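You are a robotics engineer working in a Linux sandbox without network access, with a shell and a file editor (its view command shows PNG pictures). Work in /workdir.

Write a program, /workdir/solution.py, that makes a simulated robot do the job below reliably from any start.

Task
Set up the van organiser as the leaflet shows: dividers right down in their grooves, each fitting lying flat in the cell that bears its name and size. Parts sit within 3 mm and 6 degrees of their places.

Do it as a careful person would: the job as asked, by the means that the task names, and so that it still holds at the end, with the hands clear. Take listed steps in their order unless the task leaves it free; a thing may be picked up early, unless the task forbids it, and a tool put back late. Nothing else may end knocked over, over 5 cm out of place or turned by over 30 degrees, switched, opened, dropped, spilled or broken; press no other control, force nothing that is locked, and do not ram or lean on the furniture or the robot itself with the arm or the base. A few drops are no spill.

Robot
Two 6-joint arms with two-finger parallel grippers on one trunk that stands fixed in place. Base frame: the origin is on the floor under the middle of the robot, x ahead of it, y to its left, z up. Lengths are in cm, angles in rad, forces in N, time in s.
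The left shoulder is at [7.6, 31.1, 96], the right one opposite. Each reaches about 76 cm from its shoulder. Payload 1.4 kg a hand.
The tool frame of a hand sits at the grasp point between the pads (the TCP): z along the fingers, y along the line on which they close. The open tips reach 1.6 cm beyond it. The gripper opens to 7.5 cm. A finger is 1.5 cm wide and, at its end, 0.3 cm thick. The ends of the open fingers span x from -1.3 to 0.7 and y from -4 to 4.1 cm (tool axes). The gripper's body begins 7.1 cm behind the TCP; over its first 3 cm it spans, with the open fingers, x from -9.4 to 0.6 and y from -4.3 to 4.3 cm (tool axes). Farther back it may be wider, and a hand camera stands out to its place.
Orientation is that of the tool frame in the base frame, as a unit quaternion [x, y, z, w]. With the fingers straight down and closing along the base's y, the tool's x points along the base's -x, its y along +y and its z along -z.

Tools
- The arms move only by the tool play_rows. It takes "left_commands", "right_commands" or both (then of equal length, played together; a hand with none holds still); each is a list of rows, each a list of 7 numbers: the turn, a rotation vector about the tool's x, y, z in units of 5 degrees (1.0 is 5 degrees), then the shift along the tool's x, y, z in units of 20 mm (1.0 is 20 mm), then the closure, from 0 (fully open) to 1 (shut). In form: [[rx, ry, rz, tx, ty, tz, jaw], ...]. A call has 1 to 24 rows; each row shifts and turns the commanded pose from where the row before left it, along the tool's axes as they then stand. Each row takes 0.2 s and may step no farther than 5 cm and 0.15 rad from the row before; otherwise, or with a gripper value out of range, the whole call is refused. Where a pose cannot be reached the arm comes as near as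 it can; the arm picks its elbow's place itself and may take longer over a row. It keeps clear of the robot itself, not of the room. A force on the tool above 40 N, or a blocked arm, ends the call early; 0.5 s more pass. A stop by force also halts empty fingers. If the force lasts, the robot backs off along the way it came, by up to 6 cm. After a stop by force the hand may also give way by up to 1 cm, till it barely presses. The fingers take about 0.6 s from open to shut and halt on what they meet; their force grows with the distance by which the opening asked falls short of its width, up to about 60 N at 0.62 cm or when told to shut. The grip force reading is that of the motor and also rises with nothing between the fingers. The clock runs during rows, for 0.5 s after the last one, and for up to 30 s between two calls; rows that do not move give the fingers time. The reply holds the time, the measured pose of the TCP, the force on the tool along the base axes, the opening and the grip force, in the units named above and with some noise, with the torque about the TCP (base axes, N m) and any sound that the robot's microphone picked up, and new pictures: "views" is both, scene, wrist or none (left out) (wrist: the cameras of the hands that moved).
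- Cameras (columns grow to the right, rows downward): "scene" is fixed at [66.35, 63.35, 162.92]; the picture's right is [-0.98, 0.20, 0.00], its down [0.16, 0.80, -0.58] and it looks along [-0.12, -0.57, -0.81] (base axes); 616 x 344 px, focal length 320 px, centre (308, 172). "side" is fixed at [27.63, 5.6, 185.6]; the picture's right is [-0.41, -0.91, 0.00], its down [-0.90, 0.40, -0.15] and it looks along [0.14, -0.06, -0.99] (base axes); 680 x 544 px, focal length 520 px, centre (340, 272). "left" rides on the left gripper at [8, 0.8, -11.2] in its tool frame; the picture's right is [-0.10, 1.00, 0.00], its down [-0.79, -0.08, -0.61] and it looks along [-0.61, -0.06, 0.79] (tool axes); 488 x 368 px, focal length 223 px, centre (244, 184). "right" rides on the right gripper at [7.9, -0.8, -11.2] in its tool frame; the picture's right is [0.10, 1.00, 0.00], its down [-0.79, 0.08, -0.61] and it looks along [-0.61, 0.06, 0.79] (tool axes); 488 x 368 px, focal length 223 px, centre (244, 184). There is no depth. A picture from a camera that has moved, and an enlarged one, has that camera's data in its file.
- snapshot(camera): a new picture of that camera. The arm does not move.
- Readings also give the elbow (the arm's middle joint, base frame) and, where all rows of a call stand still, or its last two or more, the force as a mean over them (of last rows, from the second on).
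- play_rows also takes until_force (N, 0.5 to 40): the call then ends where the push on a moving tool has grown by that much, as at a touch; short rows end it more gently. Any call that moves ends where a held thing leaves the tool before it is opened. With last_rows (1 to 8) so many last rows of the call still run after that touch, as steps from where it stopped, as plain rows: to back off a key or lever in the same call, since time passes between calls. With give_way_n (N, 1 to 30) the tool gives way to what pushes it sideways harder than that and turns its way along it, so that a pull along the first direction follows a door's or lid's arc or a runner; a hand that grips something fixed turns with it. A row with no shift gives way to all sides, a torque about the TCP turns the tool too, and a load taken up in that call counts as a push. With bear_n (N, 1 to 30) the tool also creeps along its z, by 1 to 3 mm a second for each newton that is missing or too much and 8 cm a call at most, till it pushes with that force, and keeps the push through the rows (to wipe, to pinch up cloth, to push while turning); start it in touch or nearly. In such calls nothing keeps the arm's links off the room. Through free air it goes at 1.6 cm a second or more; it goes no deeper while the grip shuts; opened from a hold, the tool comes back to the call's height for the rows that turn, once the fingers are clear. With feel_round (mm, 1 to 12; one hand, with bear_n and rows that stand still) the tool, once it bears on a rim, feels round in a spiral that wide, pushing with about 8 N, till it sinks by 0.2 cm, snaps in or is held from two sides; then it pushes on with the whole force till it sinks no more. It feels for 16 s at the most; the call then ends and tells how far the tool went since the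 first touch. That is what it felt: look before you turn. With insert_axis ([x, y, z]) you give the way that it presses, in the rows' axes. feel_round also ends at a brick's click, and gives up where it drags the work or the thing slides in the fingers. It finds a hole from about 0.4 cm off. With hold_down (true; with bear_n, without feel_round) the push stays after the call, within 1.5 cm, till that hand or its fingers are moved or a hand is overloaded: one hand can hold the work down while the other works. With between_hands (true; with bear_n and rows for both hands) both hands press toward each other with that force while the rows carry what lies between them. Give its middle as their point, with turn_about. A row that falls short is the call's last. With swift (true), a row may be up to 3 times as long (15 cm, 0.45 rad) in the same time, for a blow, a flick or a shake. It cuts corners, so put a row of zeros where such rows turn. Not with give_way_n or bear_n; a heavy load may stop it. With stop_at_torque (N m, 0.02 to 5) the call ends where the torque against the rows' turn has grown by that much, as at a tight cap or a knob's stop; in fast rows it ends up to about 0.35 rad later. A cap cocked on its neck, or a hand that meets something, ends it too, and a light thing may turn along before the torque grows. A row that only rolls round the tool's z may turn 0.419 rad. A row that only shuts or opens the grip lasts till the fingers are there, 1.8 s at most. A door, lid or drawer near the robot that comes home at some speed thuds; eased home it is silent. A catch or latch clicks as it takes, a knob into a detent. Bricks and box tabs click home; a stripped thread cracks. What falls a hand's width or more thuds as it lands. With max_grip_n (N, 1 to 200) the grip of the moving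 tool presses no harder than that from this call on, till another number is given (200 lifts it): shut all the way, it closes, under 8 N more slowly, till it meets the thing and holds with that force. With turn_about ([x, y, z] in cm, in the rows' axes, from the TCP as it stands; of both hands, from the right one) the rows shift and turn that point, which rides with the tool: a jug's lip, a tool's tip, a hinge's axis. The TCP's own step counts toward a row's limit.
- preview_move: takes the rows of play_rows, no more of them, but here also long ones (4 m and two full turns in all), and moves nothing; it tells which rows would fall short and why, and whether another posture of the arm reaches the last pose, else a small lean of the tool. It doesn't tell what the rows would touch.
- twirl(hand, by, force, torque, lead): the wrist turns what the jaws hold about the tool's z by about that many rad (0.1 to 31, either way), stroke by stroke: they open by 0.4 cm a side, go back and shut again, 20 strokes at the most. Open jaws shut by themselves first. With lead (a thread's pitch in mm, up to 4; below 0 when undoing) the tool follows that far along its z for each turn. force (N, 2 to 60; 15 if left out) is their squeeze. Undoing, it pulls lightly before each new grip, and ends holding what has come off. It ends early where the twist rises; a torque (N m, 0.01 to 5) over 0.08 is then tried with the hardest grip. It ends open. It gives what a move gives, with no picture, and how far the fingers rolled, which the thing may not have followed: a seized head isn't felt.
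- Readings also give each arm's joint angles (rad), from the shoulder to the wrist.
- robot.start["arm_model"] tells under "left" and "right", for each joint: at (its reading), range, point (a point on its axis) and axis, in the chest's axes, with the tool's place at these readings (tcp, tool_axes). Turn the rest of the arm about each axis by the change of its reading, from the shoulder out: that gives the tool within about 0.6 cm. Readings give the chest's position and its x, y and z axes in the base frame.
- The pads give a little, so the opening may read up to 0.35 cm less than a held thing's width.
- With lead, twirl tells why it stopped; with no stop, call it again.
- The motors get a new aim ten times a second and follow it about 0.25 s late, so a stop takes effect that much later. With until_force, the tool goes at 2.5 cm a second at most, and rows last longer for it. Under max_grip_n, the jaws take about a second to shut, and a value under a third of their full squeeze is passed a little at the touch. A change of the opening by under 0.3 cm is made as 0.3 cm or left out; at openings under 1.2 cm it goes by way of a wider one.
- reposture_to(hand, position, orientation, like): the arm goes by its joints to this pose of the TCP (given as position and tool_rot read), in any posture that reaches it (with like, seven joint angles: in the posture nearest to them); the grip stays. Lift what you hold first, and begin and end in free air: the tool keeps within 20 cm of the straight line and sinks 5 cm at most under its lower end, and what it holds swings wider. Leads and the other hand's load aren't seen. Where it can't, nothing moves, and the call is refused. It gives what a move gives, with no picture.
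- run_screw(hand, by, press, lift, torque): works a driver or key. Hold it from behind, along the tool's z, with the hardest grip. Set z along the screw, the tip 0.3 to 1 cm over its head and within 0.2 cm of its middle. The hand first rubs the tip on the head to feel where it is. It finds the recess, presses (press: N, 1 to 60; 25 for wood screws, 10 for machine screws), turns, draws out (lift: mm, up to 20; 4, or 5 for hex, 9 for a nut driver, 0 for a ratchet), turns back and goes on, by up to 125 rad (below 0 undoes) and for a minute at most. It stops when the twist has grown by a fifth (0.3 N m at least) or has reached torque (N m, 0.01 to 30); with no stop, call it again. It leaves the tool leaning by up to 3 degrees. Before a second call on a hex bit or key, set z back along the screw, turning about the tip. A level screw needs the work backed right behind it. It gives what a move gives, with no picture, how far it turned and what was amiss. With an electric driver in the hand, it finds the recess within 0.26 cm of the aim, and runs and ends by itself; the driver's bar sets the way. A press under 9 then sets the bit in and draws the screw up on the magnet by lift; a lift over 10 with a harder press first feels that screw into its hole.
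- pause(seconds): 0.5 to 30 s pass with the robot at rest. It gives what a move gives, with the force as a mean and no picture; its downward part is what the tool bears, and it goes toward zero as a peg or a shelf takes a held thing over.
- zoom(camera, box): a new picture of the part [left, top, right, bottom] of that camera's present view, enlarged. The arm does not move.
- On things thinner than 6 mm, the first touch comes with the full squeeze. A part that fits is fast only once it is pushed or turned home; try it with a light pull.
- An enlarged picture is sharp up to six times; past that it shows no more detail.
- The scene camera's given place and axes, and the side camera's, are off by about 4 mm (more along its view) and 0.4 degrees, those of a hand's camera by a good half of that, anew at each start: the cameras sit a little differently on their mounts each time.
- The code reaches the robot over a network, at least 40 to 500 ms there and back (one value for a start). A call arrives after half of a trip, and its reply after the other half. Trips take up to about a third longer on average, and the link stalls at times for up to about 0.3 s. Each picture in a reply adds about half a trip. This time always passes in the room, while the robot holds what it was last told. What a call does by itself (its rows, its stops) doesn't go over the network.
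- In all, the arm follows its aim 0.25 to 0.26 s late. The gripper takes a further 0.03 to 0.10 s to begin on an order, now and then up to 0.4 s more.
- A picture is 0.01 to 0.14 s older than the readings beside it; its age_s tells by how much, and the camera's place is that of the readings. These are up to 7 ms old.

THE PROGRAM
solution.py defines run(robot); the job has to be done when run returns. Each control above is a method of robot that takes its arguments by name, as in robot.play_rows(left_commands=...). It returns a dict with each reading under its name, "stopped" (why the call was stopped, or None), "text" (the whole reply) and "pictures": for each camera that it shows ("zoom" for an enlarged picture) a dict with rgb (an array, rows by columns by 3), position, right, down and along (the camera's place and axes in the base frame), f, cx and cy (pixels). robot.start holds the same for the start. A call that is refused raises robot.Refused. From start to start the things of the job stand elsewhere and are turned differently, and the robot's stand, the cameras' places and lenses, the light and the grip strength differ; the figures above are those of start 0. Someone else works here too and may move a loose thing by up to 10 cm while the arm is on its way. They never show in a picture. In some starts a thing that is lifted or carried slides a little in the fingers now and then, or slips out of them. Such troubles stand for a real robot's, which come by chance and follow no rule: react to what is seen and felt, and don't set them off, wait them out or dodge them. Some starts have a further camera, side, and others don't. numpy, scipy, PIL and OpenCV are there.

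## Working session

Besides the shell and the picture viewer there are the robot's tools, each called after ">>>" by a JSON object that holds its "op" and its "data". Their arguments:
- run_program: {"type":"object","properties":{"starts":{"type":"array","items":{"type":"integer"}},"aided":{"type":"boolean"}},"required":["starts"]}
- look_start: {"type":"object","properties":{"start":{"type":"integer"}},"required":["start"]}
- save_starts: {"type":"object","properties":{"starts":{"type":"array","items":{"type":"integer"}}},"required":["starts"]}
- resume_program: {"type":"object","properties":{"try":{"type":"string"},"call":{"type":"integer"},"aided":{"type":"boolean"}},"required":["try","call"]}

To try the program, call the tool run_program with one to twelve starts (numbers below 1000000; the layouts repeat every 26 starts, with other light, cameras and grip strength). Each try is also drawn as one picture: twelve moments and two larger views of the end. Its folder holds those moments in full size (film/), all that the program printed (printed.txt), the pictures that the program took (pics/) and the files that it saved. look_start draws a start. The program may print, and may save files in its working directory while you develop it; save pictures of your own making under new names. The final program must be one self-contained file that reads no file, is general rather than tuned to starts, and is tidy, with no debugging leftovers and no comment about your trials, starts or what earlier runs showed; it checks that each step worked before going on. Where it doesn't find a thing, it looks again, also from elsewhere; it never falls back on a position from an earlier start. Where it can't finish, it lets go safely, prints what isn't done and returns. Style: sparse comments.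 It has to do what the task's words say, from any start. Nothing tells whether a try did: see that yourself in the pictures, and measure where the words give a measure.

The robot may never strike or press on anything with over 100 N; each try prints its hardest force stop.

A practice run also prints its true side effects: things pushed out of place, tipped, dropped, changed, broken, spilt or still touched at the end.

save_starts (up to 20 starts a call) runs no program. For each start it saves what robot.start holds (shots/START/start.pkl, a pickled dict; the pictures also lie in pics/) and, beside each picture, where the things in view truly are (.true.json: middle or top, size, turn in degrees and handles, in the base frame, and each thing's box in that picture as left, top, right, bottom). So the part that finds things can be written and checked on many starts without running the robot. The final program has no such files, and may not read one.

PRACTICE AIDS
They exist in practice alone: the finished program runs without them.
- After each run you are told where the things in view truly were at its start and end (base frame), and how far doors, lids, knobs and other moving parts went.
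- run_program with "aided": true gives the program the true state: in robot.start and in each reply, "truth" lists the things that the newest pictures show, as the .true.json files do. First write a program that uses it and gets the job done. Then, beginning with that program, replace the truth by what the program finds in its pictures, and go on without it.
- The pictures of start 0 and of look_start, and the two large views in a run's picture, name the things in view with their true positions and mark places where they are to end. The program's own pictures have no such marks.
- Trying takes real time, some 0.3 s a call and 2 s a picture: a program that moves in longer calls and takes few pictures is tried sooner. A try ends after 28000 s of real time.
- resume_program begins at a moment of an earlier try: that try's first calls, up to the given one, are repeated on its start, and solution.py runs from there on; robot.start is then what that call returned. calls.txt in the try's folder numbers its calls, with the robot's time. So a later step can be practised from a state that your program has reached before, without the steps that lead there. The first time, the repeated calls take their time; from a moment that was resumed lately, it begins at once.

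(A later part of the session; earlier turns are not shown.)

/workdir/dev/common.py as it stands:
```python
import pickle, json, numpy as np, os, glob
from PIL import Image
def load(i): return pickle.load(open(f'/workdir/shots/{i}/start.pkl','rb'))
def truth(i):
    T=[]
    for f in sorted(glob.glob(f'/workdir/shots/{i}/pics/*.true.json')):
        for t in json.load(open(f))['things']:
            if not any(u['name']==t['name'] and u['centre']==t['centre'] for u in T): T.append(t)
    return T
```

```bash
cd /workdir/dev && python3 -c "
from common import *
for i in range(16,40):
    T=truth(i)
    print('---',i, ' | '.join('%s %s y%d t%d'%(t['name'].replace('large','L').replace('small','s'),t['centre'],t['yaw'],t['tilt']) for t in sorted(T,key=lambda t:t['name']) if 'therm' not in t['name'] and ('divider' not in t['name'])), [t['centre'][:2] for t in T if 'divider' in t['name']][0])
ims=[]
for k in range(0,2):
    W=Image.new('RGB',(680*3,544*2))
    for j in range(6):
        W.paste(Image.fromarray(load(k*6+j)['pictures']['side']['rgb']),(680*(j%3),544*(j//3)))
    W.save(f'../view/side{k}.png')
"
```

```text
--- 16 L coupling [38.4, -64.8, 73.3] y-17 t49 | L cross [36.6, -38.6, 74.5] y-100 t0 | L elbow [66.8, 12.4, 74.0] y-145 t20 | L tee [53.9, -50.5, 74.5] y-168 t0 | organiser kit board [50.3, -13.0, 73.2] y-90 t0 | s coupling [70.5, 22.2, 73.0] y-107 t161 | s cross [53.0, -38.8, 74.2] y-79 t0 | s elbow [63.1, -36.0, 74.2] y-38 t0 | s tee [70.5, -49.3, 73.0] y-121 t0 | van organiser [51.3, -13.0, 75.2] y-90 t0 [42.8, 27.0]
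--- 17 L coupling [32.9, -48.9, 74.1] y-16 t18 | L cross [42.5, -49.2, 74.5] y-78 t2 | L elbow [65.1, 24.0, 74.5] y131 t0 | L tee [54.1, -45.6, 74.5] y-80 t0 | s coupling [58.8, 28.5, 74.2] y-90 t0 | s cross [44.0, -36.4, 74.2] y-162 t0 | s elbow [69.8, -34.3, 73.0] y-28 t0 | s tee [66.1, -45.3, 74.2] y-97 t0 [42.8, 32.0]
--- 18 L coupling [29.7, -47.5, 74.5] y140 t0 | L cross [28.7, -32.6, 74.1] y-39 t18 | L elbow [55.8, 21.1, 74.5] y87 t0 | L tee [46.3, -51.8, 74.2] y59 t14 | s coupling [50.1, 26.2, 74.2] y-34 t90 | s cross [45.3, -40.0, 74.2] y171 t0 | s elbow [61.5, -36.6, 74.2] y-14 t0 | s tee [59.0, -45.5, 74.2] y147 t0 | van organiser [46.3, -8.0, 75.2] y-90 t0 [37.8, 32.0]
--- 19 L coupling [35.5, -9.3, 74.5] y-50 t0 | L cross [39.8, -23.5, 74.5] y-83 t0 | L elbow [62.1, 31.7, 74.5] y95 t0 | L tee [47.9, -44.0, 73.3] y173 t0 | organiser kit board [50.3, 2.0, 73.2] y-90 t0 | s coupling [68.9, 38.2, 73.0] y-62 t0 | s cross [50.3, -23.5, 74.2] y-85 t0 | s elbow [59.2, -21.1, 74.2] y71 t0 | s tee [60.5, -31.1, 74.2] y140 t0 | van organiser [51.3, 2.0, 75.2] y-90 t0 [42.8, 42.0]
--- 20 L coupling [38.1, -41.6, 74.5] y-172 t0 | L cross [34.8, -33.5, 74.5] y-83 t0 | L elbow [57.0, 15.4, 74.5] y-161 t0 | L tee [47.0, -45.9, 74.5] y128 t0 | organiser kit board [45.3, -8.0, 73.2] y-90 t0 | s coupling [59.1, 28.7, 74.2] y-143 t0 | s cross [45.3, -33.5, 74.2] y-85 t0 | s elbow [61.1, -34.5, 74.2] y-59 t0 | s tee [58.9, -43.9, 74.2] y-108 t0 | van organiser [46.3, -8.0, 75.2] y-90 t0 [37.8, 32.0]
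--- 21 L coupling [43.5, -25.4, 74.5] y175 t0 | L cross [39.5, -14.2, 74.5] y3 t0 | L elbow [68.2, 27.6, 74.5] y111 t0 | L tee [52.8, -37.5, 74.5] y112 t0 | s coupling [60.5, 40.3, 74.2] y-85 t0 | s cross [55.3, -23.5, 74.2] y-85 t0 | s elbow [74.7, -28.2, 73.0] y-34 t0 | s tee [65.8, -34.5, 74.2] y-82 t0 [47.8, 42.0]
--- 22 L coupling [40.6, -15.0, 74.5] y-11 t0 | L cross [52.8, -37.1, 74.1] y172 t13 | L elbow [69.9, 41.7, 74.5] y-140 t0 | L tee [71.6, -37.8, 73.3] y-170 t0 | organiser kit board [55.3, 7.0, 73.2] y-90 t0 | s coupling [63.2, 30.7, 74.2] y-107 t0 | s cross [50.7, -20.3, 74.2] y72 t0 | s elbow [63.6, -18.5, 74.2] y-174 t0 | s tee [75.6, -25.3, 73.0] y-149 t0 | van organiser [56.3, 7.0, 75.2] y-90 t0 [47.8, 47.0]
--- 23 L coupling [45.1, -55.0, 74.5] y145 t0 | L cross [40.3, -40.3, 74.5] y-76 t0 | L elbow [70.8, 21.0, 74.5] y111 t0 | L tee [53.4, -54.2, 74.5] y-68 t8 | organiser kit board [55.3, -13.0, 73.2] y-90 t0 | s coupling [62.4, 15.3, 74.2] y-152 t0 | s cross [55.3, -38.5, 74.2] y-85 t0 | s elbow [74.3, -43.7, 73.0] y155 t0 | s tee [64.2, -41.1, 74.2] y90 t0 | van organiser [56.3, -13.0, 75.2] y-90 t0 [47.8, 27.0]
--- 24 L coupling [39.6, -42.2, 74.5] y94 t0 | L cross [38.4, -14.0, 74.1] y-7 t13 | L elbow [66.9, 16.8, 74.5] y-60 t0 | L tee [54.1, -51.8, 73.8] y-113 t19 | s coupling [75.1, 20.2, 73.0] y-20 t0 | s cross [54.7, -36.5, 74.2] y-19 t0 | s elbow [75.0, -40.5, 73.0] y179 t0 | s tee [66.2, -37.6, 74.2] y-1 t0 [47.8, 32.0]
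--- 25 L coupling [42.1, -55.9, 73.3] y173 t172 | L cross [42.0, -40.0, 74.5] y-99 t0 | L elbow [71.3, 20.6, 74.0] y-169 t20 | L tee [66.1, -48.1, 74.5] y159 t0 | s coupling [63.8, 28.5, 74.2] y-90 t0 | s cross [55.3, -33.5, 74.2] y-85 t0 | s elbow [75.8, -34.7, 73.0] y-11 t0 | s tee [65.3, -31.5, 74.2] y-3 t0 [47.8, 32.0]
--- 26 L coupling [43.1, -33.8, 74.5] y42 t0 | L cross [44.8, -18.5, 74.5] y-83 t0 | L elbow [61.7, 40.8, 74.5] y61 t2 | L tee [37.6, -6.0, 73.9] y107 t18 | organiser kit board [55.3, 7.0, 73.2] y-90 t0 | s coupling [71.7, 39.0, 73.9] y28 t24 | s cross [55.3, -18.5, 74.2] y-85 t0 | s elbow [64.7, -16.6, 74.2] y-55 t0 | s tee [69.7, -27.6, 74.2] y65 t1 | van organiser [56.3, 7.0, 75.2] y-90 t0 [47.8, 47.0]
--- 27 L coupling [38.1, -20.0, 74.1] y-174 t19 | L cross [39.9, -28.0, 74.5] y166 t0 | L elbow [72.8, 27.5, 73.9] y-173 t29 | L tee [52.2, -47.8, 73.8] y-141 t18 | s coupling [62.0, 20.6, 74.2] y126 t0 | s cross [54.2, -30.5, 74.2] y-171 t0 | s elbow [69.6, -29.7, 74.2] y169 t0 | s tee [64.1, -38.0, 74.2] y-170 t0 [47.8, 37.0]
--- 28 L coupling [48.4, -46.3, 74.2] y82 t22 | L cross [40.3, -29.3, 74.5] y-8 t0 | L elbow [67.4, 25.1, 74.5] y52 t0 | L tee [38.5, -44.9, 74.0] y102 t19 | organiser kit board [55.3, -3.0, 73.2] y-90 t0 | s coupling [73.8, 35.3, 73.0] y91 t90 | s cross [55.3, -28.5, 74.2] y-85 t0 | s elbow [72.5, -35.8, 73.6] y172 t27 | s tee [64.7, -25.5, 74.2] y1 t0 | van organiser [56.3, -3.0, 75.2] y-90 t0 [47.8, 37.0]
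--- 29 L coupling [35.7, -10.1, 74.5] y140 t0 | L cross [38.4, -38.2, 74.5] y-66 t0 | L elbow [64.3, 30.8, 74.5] y112 t0 | L tee [51.5, -33.4, 74.5] y67 t0 | s coupling [63.1, 23.9, 74.2] y173 t0 | s cross [39.3, -22.6, 74.2] y110 t0 | s elbow [68.6, -25.1, 73.1] y-32 t20 | s tee [65.8, -35.7, 74.2] y140 t19 [42.8, 42.0]
--- 30 L coupling [46.5, -43.9, 74.5] y-80 t0 | L cross [41.9, -33.0, 74.5] y-25 t0 | L elbow [68.2, 23.8, 74.5] y106 t0 | L tee [54.3, -43.5, 74.5] y79 t0 | s coupling [65.9, 29.9, 74.2] y35 t102 | s cross [38.3, -12.2, 73.8] y136 t19 | s elbow [72.6, -37.7, 73.7] y-6 t21 | s tee [65.8, -39.5, 74.2] y-82 t0 | van organiser [56.3, -3.0, 75.2] y-90 t0 [47.8, 37.0]
--- 31 L coupling [39.0, -34.6, 74.2] y1 t22 | L cross [44.8, -23.5, 74.5] y-83 t0 | L elbow [61.0, 36.6, 74.5] y152 t2 | L tee [38.7, -11.8, 74.4] y-134 t17 | s coupling [70.2, 36.6, 74.2] y-46 t0 | s cross [55.3, -23.5, 74.2] y-85 t0 | s elbow [73.9, -24.1, 73.0] y-179 t0 | s tee [70.4, -30.7, 74.2] y-6 t4 [47.8, 42.0]
--- 32 L coupling [35.2, -33.7, 74.5] y-149 t0 | L cross [30.1, -19.1, 74.5] y-117 t0 | L elbow [58.1, 42.4, 74.5] y105 t0 | L tee [44.1, -34.6, 74.5] y-173 t0 | organiser kit board [45.3, 7.0, 73.2] y-90 t0 | s coupling [64.5, 33.5, 73.0] y-82 t0 | s cross [45.9, -17.8, 74.2] y-94 t0 | s elbow [58.6, -16.9, 74.2] y-72 t0 | s tee [58.6, -30.2, 74.2] y157 t0 | van organiser [46.3, 7.0, 75.2] y-90 t0 [37.8, 47.0]
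--- 33 L coupling [40.8, -40.2, 74.5] y-25 t0 | L cross [38.9, -29.6, 74.2] y36 t18 | L elbow [62.1, 33.8, 74.5] y122 t0 | L tee [40.2, -17.2, 74.5] y135 t0 | s coupling [74.8, 34.4, 73.0] y157 t0 | s cross [55.3, -23.5, 74.2] y-85 t0 | s elbow [69.2, -23.5, 74.2] y-103 t0 | s tee [62.3, -32.8, 74.2] y-11 t0 [47.8, 42.0]
--- 34 L coupling [39.3, -55.9, 74.2] y98 t22 | L cross [34.5, -30.0, 74.5] y179 t0 | L elbow [59.7, 10.5, 74.5] y37 t0 | L tee [47.2, -51.8, 74.5] y-128 t0 | organiser kit board [50.3, -13.0, 73.2] y-90 t0 | s coupling [72.3, 17.5, 73.0] y-127 t68 | s cross [35.8, -44.0, 74.2] y144 t0 | s elbow [69.6, -44.9, 73.0] y1 t0 | s tee [60.8, -49.5, 74.2] y-82 t0 | van organiser [51.3, -13.0, 75.2] y-90 t0 [42.8, 27.0]
--- 35 L coupling [38.2, -39.2, 74.2] y-159 t23 | L cross [43.3, -29.2, 74.5] y-40 t0 | L elbow [61.1, 26.2, 74.5] y152 t0 | L tee [50.9, -40.7, 74.5] y-155 t0 | s coupling [69.4, 31.2, 74.2] y-3 t0 | s cross [60.8, -41.7, 74.2] y-179 t0 | s elbow [65.6, -33.2, 74.2] y-12 t0 | s tee [75.3, -33.2, 73.0] y12 t0 [47.8, 37.0]
--- 36 L coupling [33.9, -44.0, 74.5] y-19 t0 | L cross [29.8, -33.7, 74.5] y19 t0 | L elbow [60.6, 28.6, 74.5] y-62 t0 | L tee [47.3, -37.9, 74.5] y176 t0 | organiser kit board [45.3, -3.0, 73.2] y-90 t0 | s coupling [53.8, 33.5, 74.2] y-90 t0 | s cross [45.3, -28.5, 74.2] y-85 t0 | s elbow [56.2, -25.4, 74.2] y82 t0 | s tee [57.0, -35.6, 74.2] y-126 t0 | van organiser [46.3, -3.0, 75.2] y-90 t0 [37.8, 37.0]
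--- 37 L coupling [26.7, -13.8, 73.3] y102 t67 | L cross [28.9, -29.5, 74.2] y41 t18 | L elbow [50.1, 28.1, 74.5] y119 t0 | L tee [47.1, -44.9, 74.5] y-77 t10 | organiser kit board [45.3, -3.0, 73.2] y-90 t0 | s coupling [63.5, 26.0, 73.6] y145 t16 | s cross [45.5, -31.8, 74.2] y-138 t0 | s elbow [55.8, -28.5, 74.2] y-99 t0 | s tee [60.9, -36.4, 74.2] y-16 t5 | van organiser [46.3, -3.0, 75.2] y-90 t0 [37.8, 37.0]
--- 38 L coupling [39.0, -54.3, 74.5] y113 t0 | L cross [33.9, -31.6, 74.2] y41 t18 | L elbow [57.0, 18.5, 74.5] y77 t0 | L tee [49.3, -50.8, 74.5] y-169 t0 | s coupling [70.0, 20.7, 73.0] y94 t158 | s cross [48.9, -39.3, 74.2] y-164 t0 | s elbow [58.9, -35.7, 74.2] y-155 t0 | s tee [63.6, -47.6, 74.2] y-106 t0 [42.8, 27.0]
--- 39 L coupling [43.8, -31.1, 74.5] y6 t0 | L cross [44.8, -23.5, 74.5] y-83 t0 | L elbow [66.6, 28.4, 74.5] y66 t0 | L tee [56.7, -37.5, 74.5] y-39 t0 | organiser kit board [55.3, 2.0, 73.2] y-90 t0 | s coupling [62.0, 34.3, 74.2] y-180 t0 | s cross [55.3, -23.5, 74.2] y-85 t0 | s elbow [74.4, -34.5, 73.0] y-120 t0 | s tee [65.8, -34.5, 74.2] y-82 t0 | van organiser [56.3, 2.0, 75.2] y-90 t0 [47.8, 42.0]
```

View /workdir/view/side0.png

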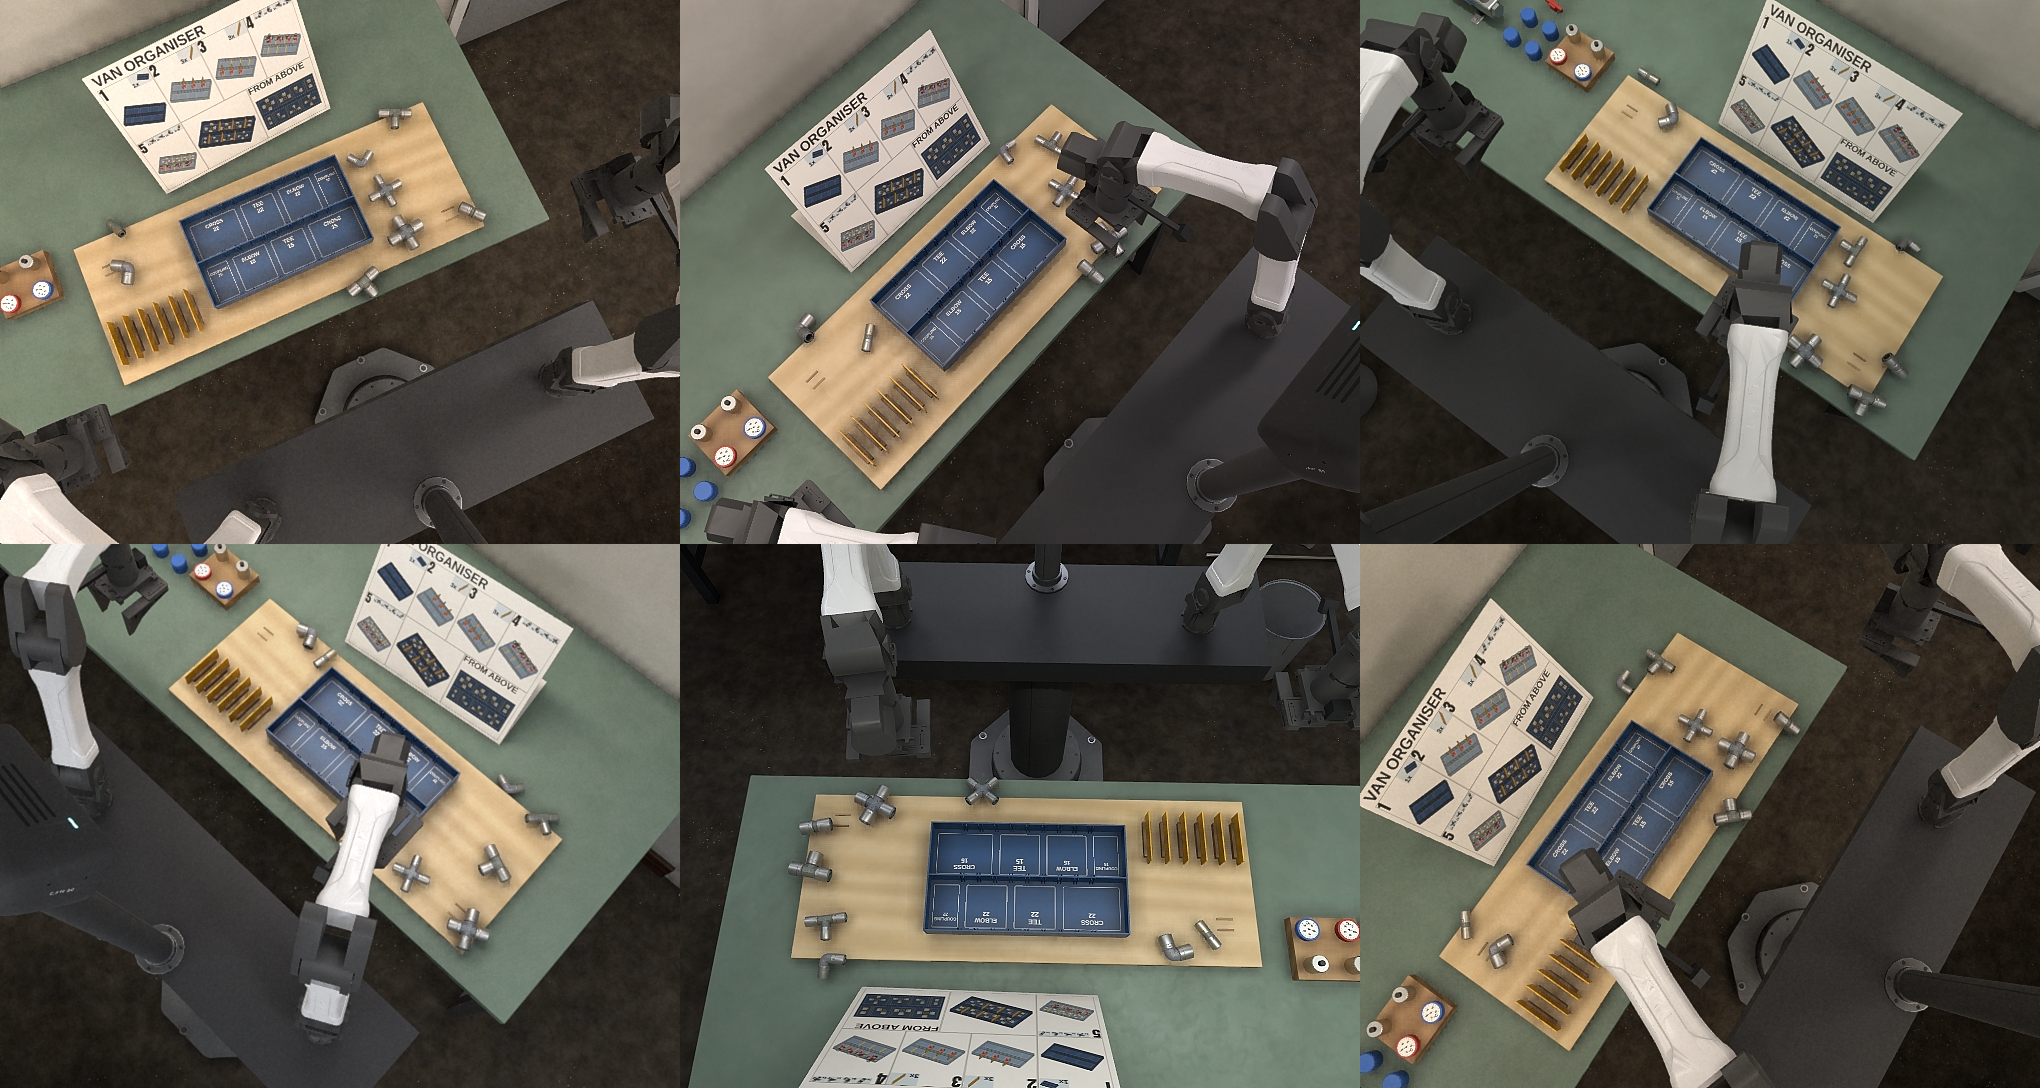

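```bash
cd /workdir && cat > solution.py <<'E'
import numpy as np
from PIL import Image
def run(robot):
    def z(name,cam,box):
        r=robot.zoom(camera=cam,box=box)
        p=r['pictures']['zoom']
        print(name,{k:(v.shape if k=='rgb' else v) for k,v in p.items()}, r.get('clock'))
        print(r['text'])
        Image.fromarray(p['rgb']).save(name+'.png')
    z('leaf','side',[80,0,340,200])
    z('leafA','side',[240,55,335,135])
    z('leafB','side',[180,95,270,165])
    z('leafC','side',[120,130,210,195])
    z('leafD','side',[230,0,320,70])
    z('leafE','side',[150,30,270,110])
    z('tray','side',[170,140,390,320])
    z('trayA','side',[170,200,290,310])
    z('trayB','side',[270,150,385,270])
    z('div','side',[100,280,215,375])
    z('fit','side',[340,140,440,260])
    print(robot.start.get('truth'))
    print([a for a in dir(robot) if not a.startswith('_')])
E
```

```text
(no output)
```

>>> {"op": "run_program", "data": {"starts": [0], "aided": true}}

```text
start 0: the program ran to its end; ended at 5 s after 11 calls; force stops 0; side effects: none; picture: runs/003_start0/film.png
truly, at the start (base frame, cm): large cross middle [44.8, -18.5, 74.5], turned -83.0 degrees; yellow divider middle [47.8, 47.0, 75.0], turned -90.0 degrees; large tee middle [37.6, -6.0, 73.9], turned 107.0 degrees; yellow divider middle [47.8, 43.6, 75.0], turned -90.0 degrees; large elbow middle [61.7, 40.9, 74.5], turned 61.0 degrees; yellow divider middle [47.8, 40.2, 75.0], turned -90.0 degrees; large coupling middle [43.1, -33.8, 74.5], turned 42.0 degrees; small coupling middle [71.6, 39.1, 73.9], turned 28.0 degrees; yellow divider middle [47.8, 36.8, 75.0], turned -90.0 degrees; small elbow middle [64.7, -16.6, 74.2], turned -55.0 degrees; yellow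 divider middle [47.8, 33.4, 75.0], turned -90.0 degrees; small tee middle [69.7, -27.6, 74.2], turned 65.0 degrees; yellow divider middle [47.8, 30.0, 75.0], turned -90.0 degrees; small cross middle [55.3, -18.5, 74.2], turned -85.0 degrees
truly, at the end (base frame, cm): large cross middle [44.8, -18.5, 74.5], turned -83.0 degrees; yellow divider middle [47.8, 47.0, 75.0], turned -90.0 degrees; large tee middle [37.6, -6.0, 73.9], turned 107.0 degrees; yellow divider middle [47.8, 43.6, 75.0], turned -90.0 degrees; large elbow middle [61.7, 40.9, 74.5], turned 61.0 degrees; yellow divider middle [47.8, 40.2, 75.0], turned -90.0 degrees; large coupling middle [43.1, -33.8, 74.5], turned 42.0 degrees; small coupling middle [71.6, 39.1, 73.9], turned 28.0 degrees; yellow divider middle [47.8, 36.8, 75.0], turned -90.0 degrees; small elbow middle [64.7, -16.6, 74.2], turned -55.0 degrees; yellow divider middle [47.8, 33.4, 75.0], turned -90.0 degrees; small tee middle [69.7, -27.6, 74.2], turned 65.0 degrees; yellow divider middle [47.8, 30.0, 75.0], turned -90.0 degrees; small cross middle [55.3, -18.5, 74.2], turned -85.0 degrees
  5.6 , 185.6 ]), 'right': array([-0.4098, -0.9122,  0.    ]), 'down': array([-0.9012,  0.4049, -0.1543]), 'along': array([ 0.1408, -0.0632, -0.988 ]), 'f': 2976.0, 'cx': 1385.1, 'cy': -45.8, 'age_s': 0.115, 'rgb': (544, 680, 3)} None
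5.73 times; it has an f, cx and cy of its own
fit {'position': array([ 27.63,   5.6 , 185.6 ]), 'right': array([-0.4098, -0.9122,  0.    ]), 'down': array([-0.9012,  0.4049, -0.1543]), 'along': array([ 0.1408, -0.0632, -0.988 ]), 'f': 2356.0, 'cx': 113.3, 'cy': 598.4, 'age_s': 0.101, 'rgb': (544, 680, 3)} None
4.53 times; it has an f, cx and cy of its own
[{'name': 'large cross', 'centre': [44.8, -18.5, 74.5], 'size': [8.2, 8.2, 2.6], 'yaw': -83.0, 'tilt': 0, 'foot_top_z': [73.2, 75.8]}, {'name': 'yellow divider', 'centre': [47.8, 47.0, 75.0], 'size': [0.2, 9.7, 3.6], 'yaw': -90.0, 'tilt': 0, 'foot_top_z': [73.2, 76.8]}, {'name': 'large tee', 'centre': [37.6, -6.0, 73.9], 'size': [7.8, 5.2, 2.6], 'yaw': 107.0, 'tilt': 18, 'foot_top_z': [71.5, 76.4]}, {'name': 'yellow divider', 'centre': [47.8, 43.6, 75.0], 'size': [0.2, 9.7, 3.6], 'yaw': -90.0, 'tilt': 0, 'foot_top_z': [73.2, 76.8]}, {'name': 'large elbow', 'centre': [61.7, 40.9, 74.5], 'size': [5.1, 5.1, 2.6], 'yaw': 61.0, 'tilt': 2, 'foot_top_z': [73.2, 75.9]}, {'name': 'yellow divider', 'centre': [47.8, 40.2, 75.0], 'size': [0.2, 9.7, 3.6], 'yaw': -90.0, 'tilt': 0, 'foot_top_z': [73.2, 76.8]}, {'name': 'large coupling', 'centre': [43.1, -33.8, 74.5], 'size': [5.9, 2.6, 2.6], 'yaw': 42.0, 'tilt': 0, 'foot_top_z': [73.2, 75.8]}, {'name': 'small coupling', 'centre': [71.6, 39.1, 73.9], 'size': [5.6, 1.9, 1.9], 'yaw': 28.0, 'tilt': 24, 'foot_top_z': [71.9, 76.0]}, {'name': 'yellow divider', 'centre': [47.8, 36.8, 75.0], 'size': [0.2, 9.7, 3.6], 'yaw': -90.0, 'tilt': 0, 'foot_top_z': [73.2, 76.8]}, {'name': 'small elbow', 'centre': [64.7, -16.6, 74.2], 'size': [4.7, 4.7, 1.9], 'yaw': -55.0, 'tilt': 0, 'foot_top_z': [73.2, 75.1]}, {'name': 'yellow divider', 'centre': [47.8, 33.4, 75.0], 'size': [0.2, 9.7, 3.6], 'yaw': -90.0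, 'tilt': 0, 'foot_top_z': [73.2, 76.8]}, {'name': 'small tee', 'centre': [69.7, -27.6, 74.2], 'size': [7.5, 4.7, 1.9], 'yaw': 65.0, 'tilt': 1, 'foot_top_z': [73.1, 75.2]}, {'name': 'yellow divider', 'centre': [47.8, 30.0, 75.0], 'size': [0.2, 9.7, 3.6], 'yaw': -90.0, 'tilt': 0, 'foot_top_z': [73.2, 76.8]}, {'name': 'small cross', 'centre': [55.3, -18.5, 74.2], 'size': [7.9, 7.9, 1.9], 'yaw': -85.0, 'tilt': 0, 'foot_top_z': [73.2, 75.1]}]
['Refused', 'start']
```

```bash
cd /workdir && ls -R runs/003_start0 | head -60; head -c 1500 runs/003_start0/printed.txt; cat runs/003_start0/calls.txt
```

```text
runs/003_start0:
calls.txt
div.png
film
film.png
fit.png
leaf.png
leafA.png
leafB.png
leafC.png
leafD.png
leafE.png
pics
printed.txt
solution.py
tray.png
trayA.png
trayB.png

runs/003_start0/film:
00_0s.png
01_0s.png
02_0s.png
03_0s.png
04_0s.png
05_0s.png
06_5s.png
07_5s.png
08_5s.png
09_5s.png
10_5s.png
11_5s.png

runs/003_start0/pics:
000_left.json
000_left.png
000_right.json
000_right.png
000_scene.json
000_scene.png
000_side.json
000_side.png
001_zoom.json
001_zoom.png
002_zoom.json
002_zoom.png
003_zoom.json
003_zoom.png
004_zoom.json
004_zoom.png
005_zoom.json
005_zoom.png
006_zoom.json
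006_zoom.png
007_zoom.json
007_zoom.png
008_zoom.json
008_zoom.png
009_zoom.json
009_zoom.png
leaf {'position': array([ 27.63,   5.6 , 185.6 ]), 'right': array([-0.4098, -0.9122,  0.    ]), 'down': array([-0.9012,  0.4049, -0.1543]), 'along': array([ 0.1408, -0.0632, -0.988 ]), 'f': 1359.2, 'cx': 680.0, 'cy': 711.4, 'age_s': 0.119, 'rgb': (544, 680, 3)} None
2.62 times; it has an f, cx and cy of its own
leafA {'position': array([ 27.63,   5.6 , 185.6 ]), 'right': array([-0.4098, -0.9122,  0.    ]), 'down': array([-0.9012,  0.4049, -0.1543]), 'along': array([ 0.1408, -0.0632, -0.988 ]), 'f': 3534.0, 'cx': 697.0, 'cy': 1475.6, 'age_s': 0.092, 'rgb': (544, 680, 3)} None
6.80 times; it has an f, cx and cy of its own
leafB {'position': array([ 27.63,   5.6 , 185.6 ]), 'right': array([-0.4098, -0.9122,  0.    ]), 'down': array([-0.9012,  0.4049, -0.1543]), 'along': array([ 0.1408, -0.0632, -0.988 ]), 'f': 3926.7, 'cx': 1208.9, 'cy': 1344.9, 'age_s': 0.101, 'rgb': (544, 680, 3)} None
7.56 times; it has an f, cx and cy of its own
leafC {'position': array([ 27.63,   5.6 , 185.6 ]), 'right': array([-0.4098, -0.9122,  0.    ]), 'down': array([-0.9012,  0.4049, -0.1543]), 'along': array([ 0.1408, -0.0632, -0.988 ]), 'f': 3926.7, 'cx': 1662.2, 'cy': 1099.3, 'age_s': 0.117, 'rgb': (544, 680, 3)} None
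7.56 times; it has an f, cx and cy of its own
leafD {'position': array([ 27.63,   5.6 , 185.6 ]), 'right': array([-0.4098, -0.9122,  0.    ]), 'down': array([-0.9012,  0.4049, -0.1543]), 'along': array([ 0.1408, -0.0632, -0.988 ]), 'f': 3926.7, 'cx': 831.1, 'cy': 2055.1, 'age_s': 0.0991 0.1 s zoom
2 0.6 s zoom
3 1.0 s zoom
4 1.4 s zoom
5 1.9 s zoom
6 2.3 s zoom
7 2.7 s zoom
8 3.1 s zoom
9 3.5 s zoom
10 4.0 s zoom
11 4.4 s zoom
```

View /workdir/runs/003_start0/leaf.png

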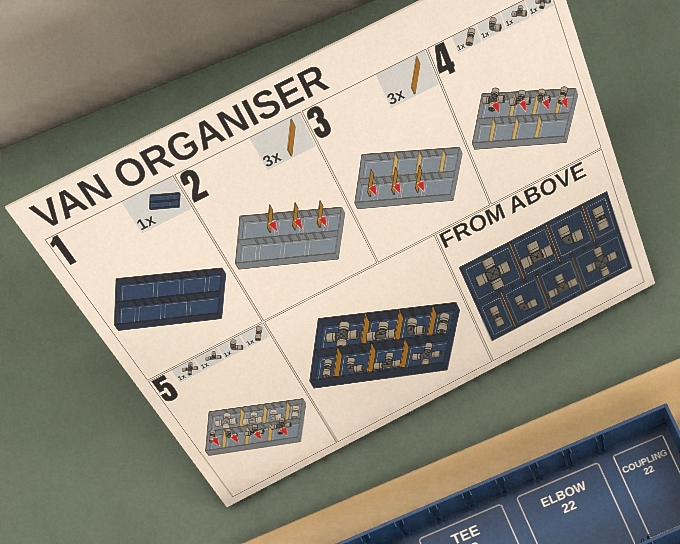

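View /workdir/runs/003_start0/leafA.png

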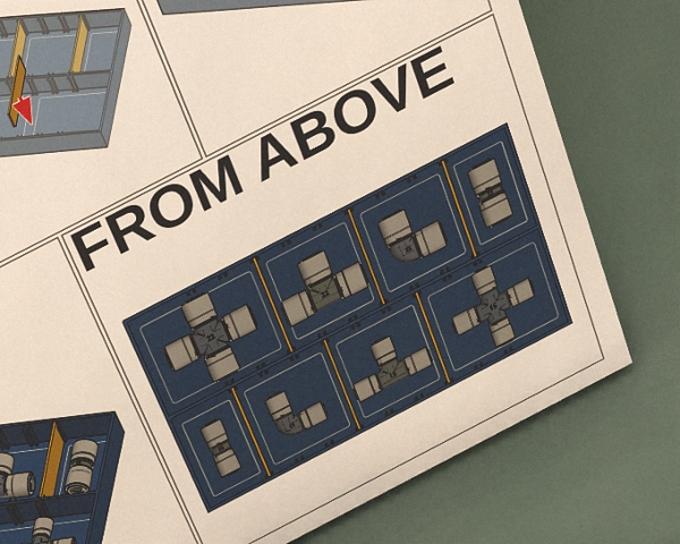

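View /workdir/runs/003_start0/leafB.png

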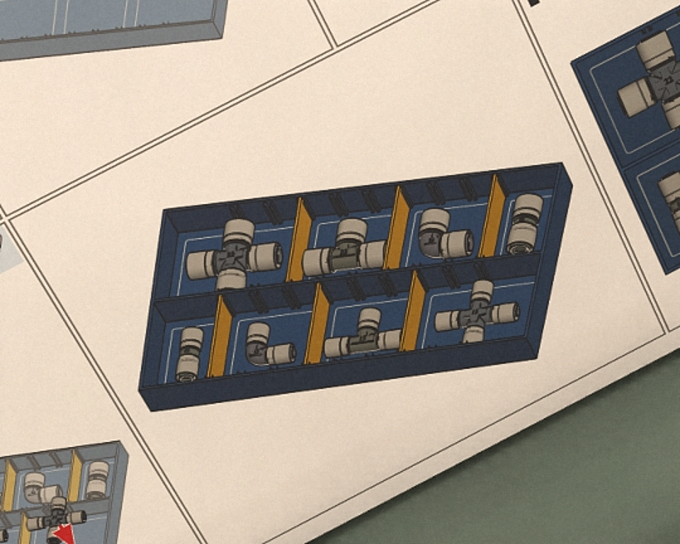

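View /workdir/runs/003_start0/trayA.png

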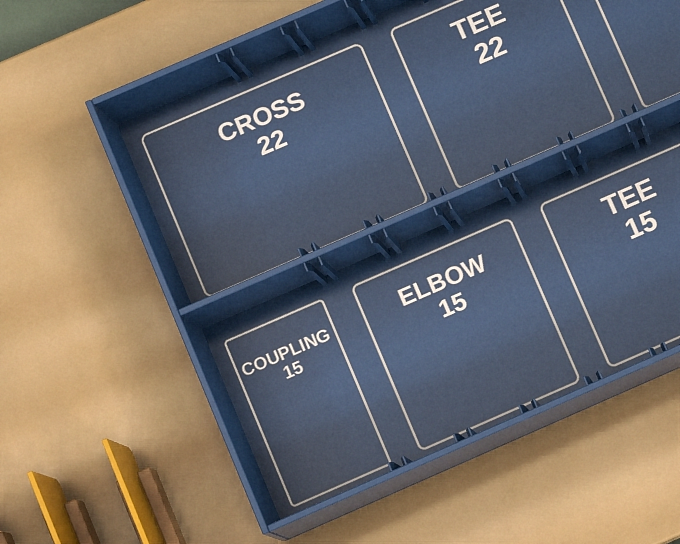

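View /workdir/runs/003_start0/trayB.png

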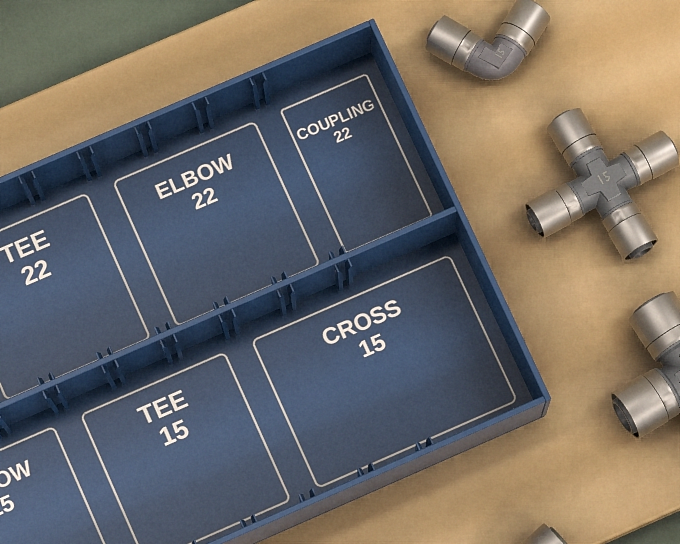

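View /workdir/runs/003_start0/div.png

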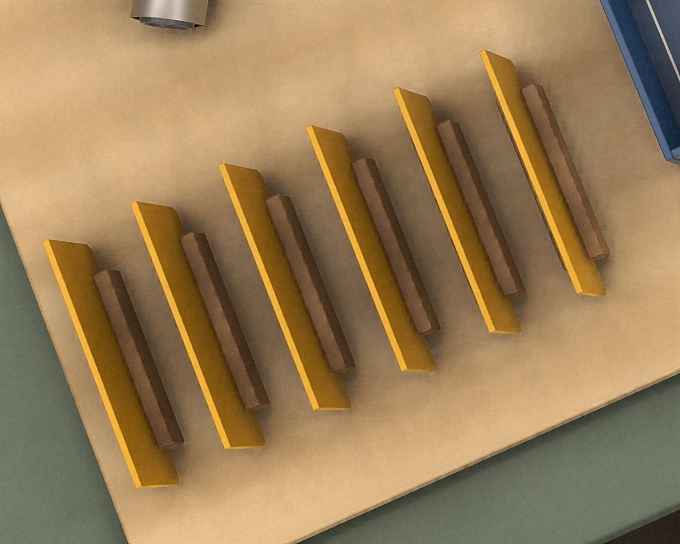

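View /workdir/runs/003_start0/fit.png

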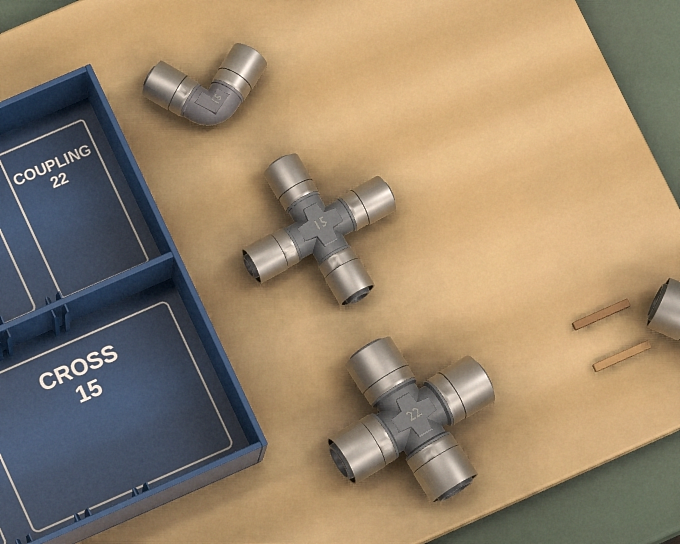

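View /workdir/runs/003_start0/film.png

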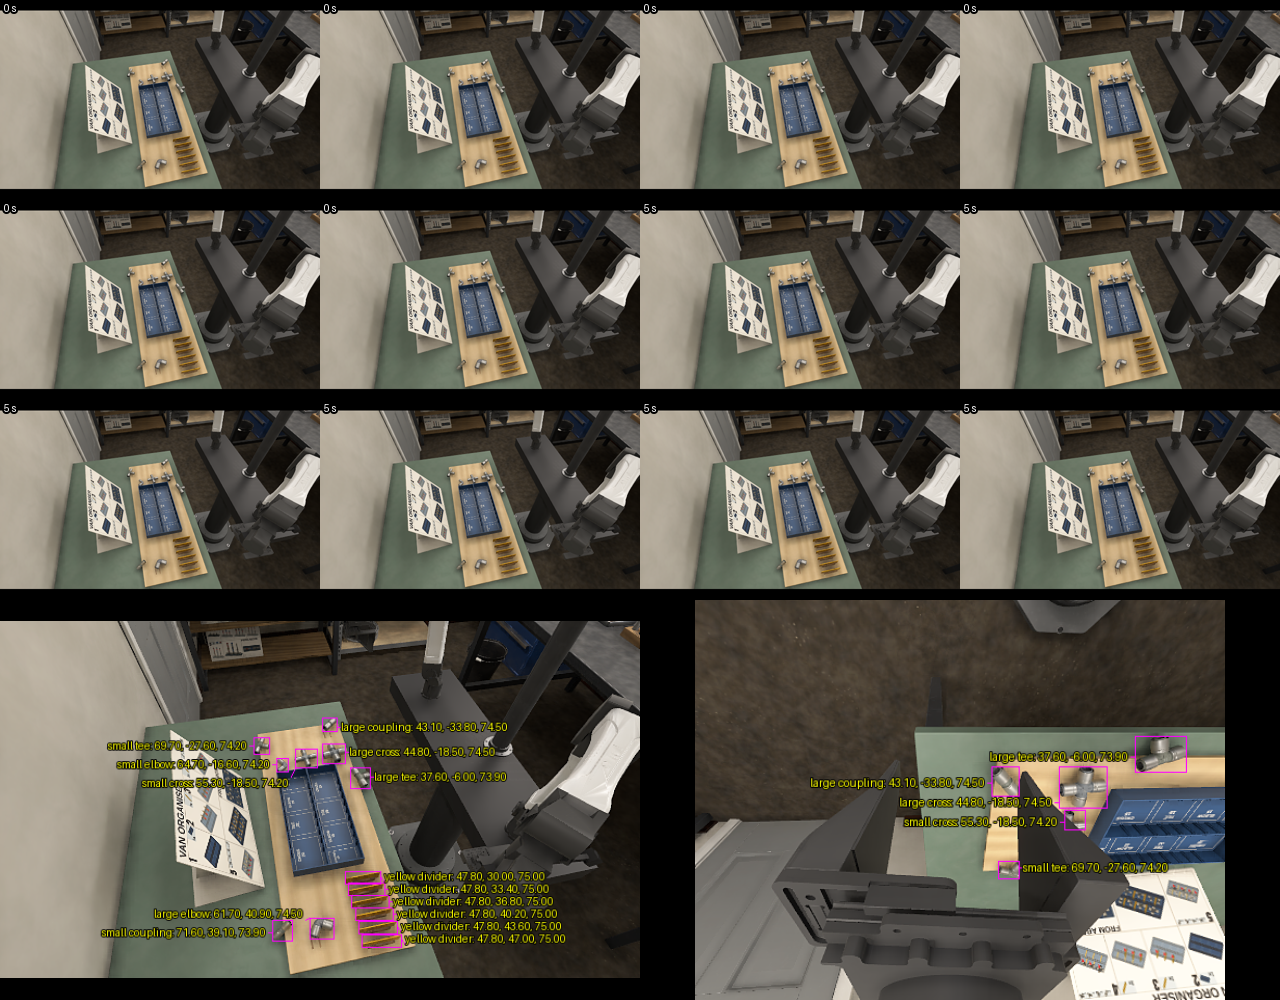

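```bash
cd /workdir/dev && python3 -c "
from common import *
from scipy.spatial.transform import Rotation as Rot
np.set_printoptions(precision=3,suppress=True,linewidth=200)
for i in (0,1,2,5,9):
  s=load(i)
  print(i,s['chest position'],s['chest axes'])
  for h in ('left','right'):
    m=s['arm_model'][h]
    P=np.array(m['point']);A=np.array(m['axis']);q=np.array(m['at']);tcp=np.array(m['tcp']);R=np.array(m['tool_axes']).T
    # back to zero
    for j in range(6,-1,-1):
        if j==2: continue
        r=Rot.from_rotvec(-A[j]/np.linalg.norm(A[j])*q[j]).as_matrix()
        for k in range(j+1,7):
            P[k]=P[j]+r@(P[k]-P[j]);A[k]=r@A[k]
        tcp=P[j]+r@(tcp-P[j]);R=r@R
    if i<2: print(h,'\n',np.c_[P,A],tcp,'\n',R)
    print(h,s[h+'_position'],s[h+'_tool_rot'],s[h+'_joint angles'],tcp)
    p=s['pictures'][h]; Rt=Rot.from_quat(s[h+'_tool_rot']).as_matrix()
    print('  cam',Rt.T@(p['position']-s[h+'_position']),Rt.T@p['right'],Rt.T@p['down'],Rt.T@p['along'],p['f'],p['rgb'].shape)
"

```

```text
0 [0.01, 0.0, 96.0] [[1.0, 0.0004, 0.0], [-0.0004, 1.0, 0.0], [0.0, 0.0, 1.0]]
left 
 [[ 6.    30.    -4.09   0.     0.    -1.   ]
 [ 7.997 29.997  0.    -0.     1.     0.   ]
 [ 7.997 29.997  0.     0.     0.     0.   ]
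 [ 7.993 29.995 26.402 -0.     1.     0.   ]
 [ 1.988 29.999 50.909 -0.     1.     0.   ]
 [-1.965 30.    58.308 -1.    -0.    -0.   ]
 [ 1.988 26.47  58.31  -0.     1.    -0.   ]] [ 6.385 13.364 58.307] 
 [[ 1. -0.  0.]
 [ 0. -0. -1.]
 [ 0.  1.  0.]]
left [25.49, 46.82, 99.51] [-0.009, 1.0, 0.003, -0.005] [-0.609, 0.084, 0.0, 1.679, 1.384, 1.581, -0.592] [ 6.385 13.364 58.307]
  cam [  8.039   0.811 -11.176] [-0.1    0.995  0.001] [-0.787 -0.078 -0.612] [-0.609 -0.062  0.791] 222.7 (368, 488, 3)
right 
 [[  6.    -30.     -4.09    0.      0.      1.   ]
 [  7.996 -29.997  -0.     -0.      1.      0.   ]
 [  7.996 -29.997  -0.      0.      0.      0.   ]
 [  7.999 -29.993  26.4    -0.      1.     -0.   ]
 [  2.    -30.     50.902  -0.      1.     -0.   ]
 [ -1.945 -29.998  58.301   1.      0.     -0.   ]
 [  2.002 -26.467  58.302   0.      1.     -0.   ]] [  6.403 -13.366  58.303] 
 [[ 1. -0.  0.]
 [-0.  0.  1.]
 [ 0. -1. -0.]]
right [26.87, -45.22, 100.21] [0.007, 1.0, 0.003, -0.004] [-0.545, 0.099, 0.0, 1.635, 1.417, 1.571, -0.529] [  6.403 -13.366  58.303]
  cam [  7.91   -0.802 -11.282] [0.096 0.995 0.002] [-0.788  0.077 -0.611] [-0.608  0.057  0.792] 222.7 (368, 488, 3)
1 [-0.01, -0.01, 96.0] [[1.0, 0.0, 0.0], [0.0, 1.0, 0.0], [0.0, 0.0, 1.0]]
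left 
 [[ 6.    30.    -4.09   0.     0.    -1.   ]
 [ 7.996 29.999  0.    -0.     1.     0.   ]
 [ 7.996 29.999  0.     0.     0.     0.   ]
 [ 8.001 29.998 26.405 -0.     1.     0.   ]
 [ 2.002 29.992 50.904 -0.     1.     0.   ]
 [-1.948 30.    58.302 -1.    -0.     0.   ]
 [ 2.005 26.464 58.3   -0.     1.     0.   ]] [ 6.406 13.37  58.297] 
 [[ 1. -0.  0.]
 [ 0. -0. -1.]
 [ 0.  1. -0.]]
left [34.38, 50.16, 95.31] [-0.008, 1.0, 0.016, 0.005] [-0.543, 0.419, 0.0, 1.421, 1.278, 1.593, -0.527] [ 6.406 13.37  58.297]
  cam [  7.839   0.833 -11.18 ] [-0.097  0.995  0.001] [-0.787 -0.077 -0.612] [-0.609 -0.06   0.791] 222.7 (368, 488, 3)
right 
 [[  6.    -30.     -4.09    0.      0.      1.   ]
 [  7.994 -29.999   0.      0.      1.      0.   ]
 [  7.994 -29.999   0.      0.      0.      0.   ]
 [  8.002 -29.999  26.399   0.      1.     -0.   ]
 [  1.998 -30.003  50.899   0.      1.     -0.   ]
 [ -1.948 -30.     58.302   1.     -0.     -0.   ]
 [  2.004 -26.471  58.297   0.      1.      0.   ]] [  6.403 -13.366  58.301] 
 [[ 1. -0.  0.]
 [-0.  0.  1.]
 [-0. -1.  0.]]
right [33.68, -20.88, 98.28] [-0.003, 1.0, 0.006, 0.006] [0.274, 0.22, 0.0, 1.566, 1.339, 1.562, 0.269] [  6.403 -13.366  58.301]
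  cam [  8.03   -0.767 -11.297] [0.096 0.995 0.001] [-0.787  0.076 -0.613] [-0.61   0.059  0.79 ] 222.7 (368, 488, 3)
2 [-0.0, 0.01, 95.99] [[1.0, 0.0, 0.0], [0.0, 1.0, 0.0], [0.0, 0.0, 1.0]]
left [28.43, 41.9, 100.23] [-0.007, 1.0, -0.004, -0.018] [-0.415, 0.117, 0.0, 1.62, 1.44, 1.578, -0.401] [ 6.405 13.365 58.298]
  cam [  8.025   0.799 -11.145] [-0.099  0.995 -0.001] [-0.787 -0.079 -0.612] [-0.609 -0.06   0.791] 222.7 (368, 488, 3)
right [29.18, -16.02, 99.1] [-0.006, 1.0, 0.013, 0.001] [0.459, 0.131, 0.0, 1.644, 1.354, 1.548, 0.447] [  6.407 -13.38   58.308]
  cam [  7.92   -0.813 -11.252] [ 0.097  0.995 -0.   ] [-0.787  0.076 -0.613] [-0.61  0.06  0.79] 222.7 (368, 488, 3)
5 [-0.0, -0.02, 96.02] [[1.0, 0.0, 0.0], [0.0, 1.0, 0.0], [0.0, 0.0, 1.0]]
left [36.04, 17.23, 95.25] [0.005, 1.0, 0.003, 0.013] [0.363, 0.347, 0.0, 1.52, 1.25, 1.585, 0.353] [ 6.398 13.371 58.303]
  cam [  7.979   0.675 -11.157] [-0.099  0.995  0.002] [-0.786 -0.077 -0.613] [-0.61  -0.062  0.79 ] 222.7 (368, 488, 3)
right [25.28, -47.37, 97.89] [0.005, 1.0, -0.001, -0.01] [-0.627, 0.098, 0.0, 1.731, 1.33, 1.585, -0.614] [  6.406 -13.362  58.293]
  cam [  7.97   -0.721 -11.231] [ 0.096  0.995 -0.   ] [-0.788  0.076 -0.611] [-0.608  0.059  0.792] 222.7 (368, 488, 3)
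9 [-0.02, 0.01, 96.02] [[1.0, 0.0, 0.0], [0.0, 1.0, 0.0], [0.0, 0.0, 1.0]]
left [28.27, 42.42, 99.34] [-0.008, 1.0, 0.001, -0.017] [-0.429, 0.113, 0.0, 1.66, 1.4, 1.587, -0.414] [ 6.396 13.37  58.29 ]
  cam [  8.014   0.718 -11.163] [-0.099  0.995  0.   ] [-0.787 -0.078 -0.611] [-0.608 -0.061  0.791] 222.7 (368, 488, 3)
right [23.29, -49.83, 99.0] [0.006, 1.0, -0.001, -0.007] [-0.737, 0.093, 0.0, 1.691, 1.367, 1.581, -0.723] [  6.408 -13.374  58.312]
  cam [  7.87   -0.806 -11.309] [ 0.097  0.995 -0.001] [-0.788  0.076 -0.611] [-0.608  0.06   0.792] 222.7 (368, 488, 3)
```

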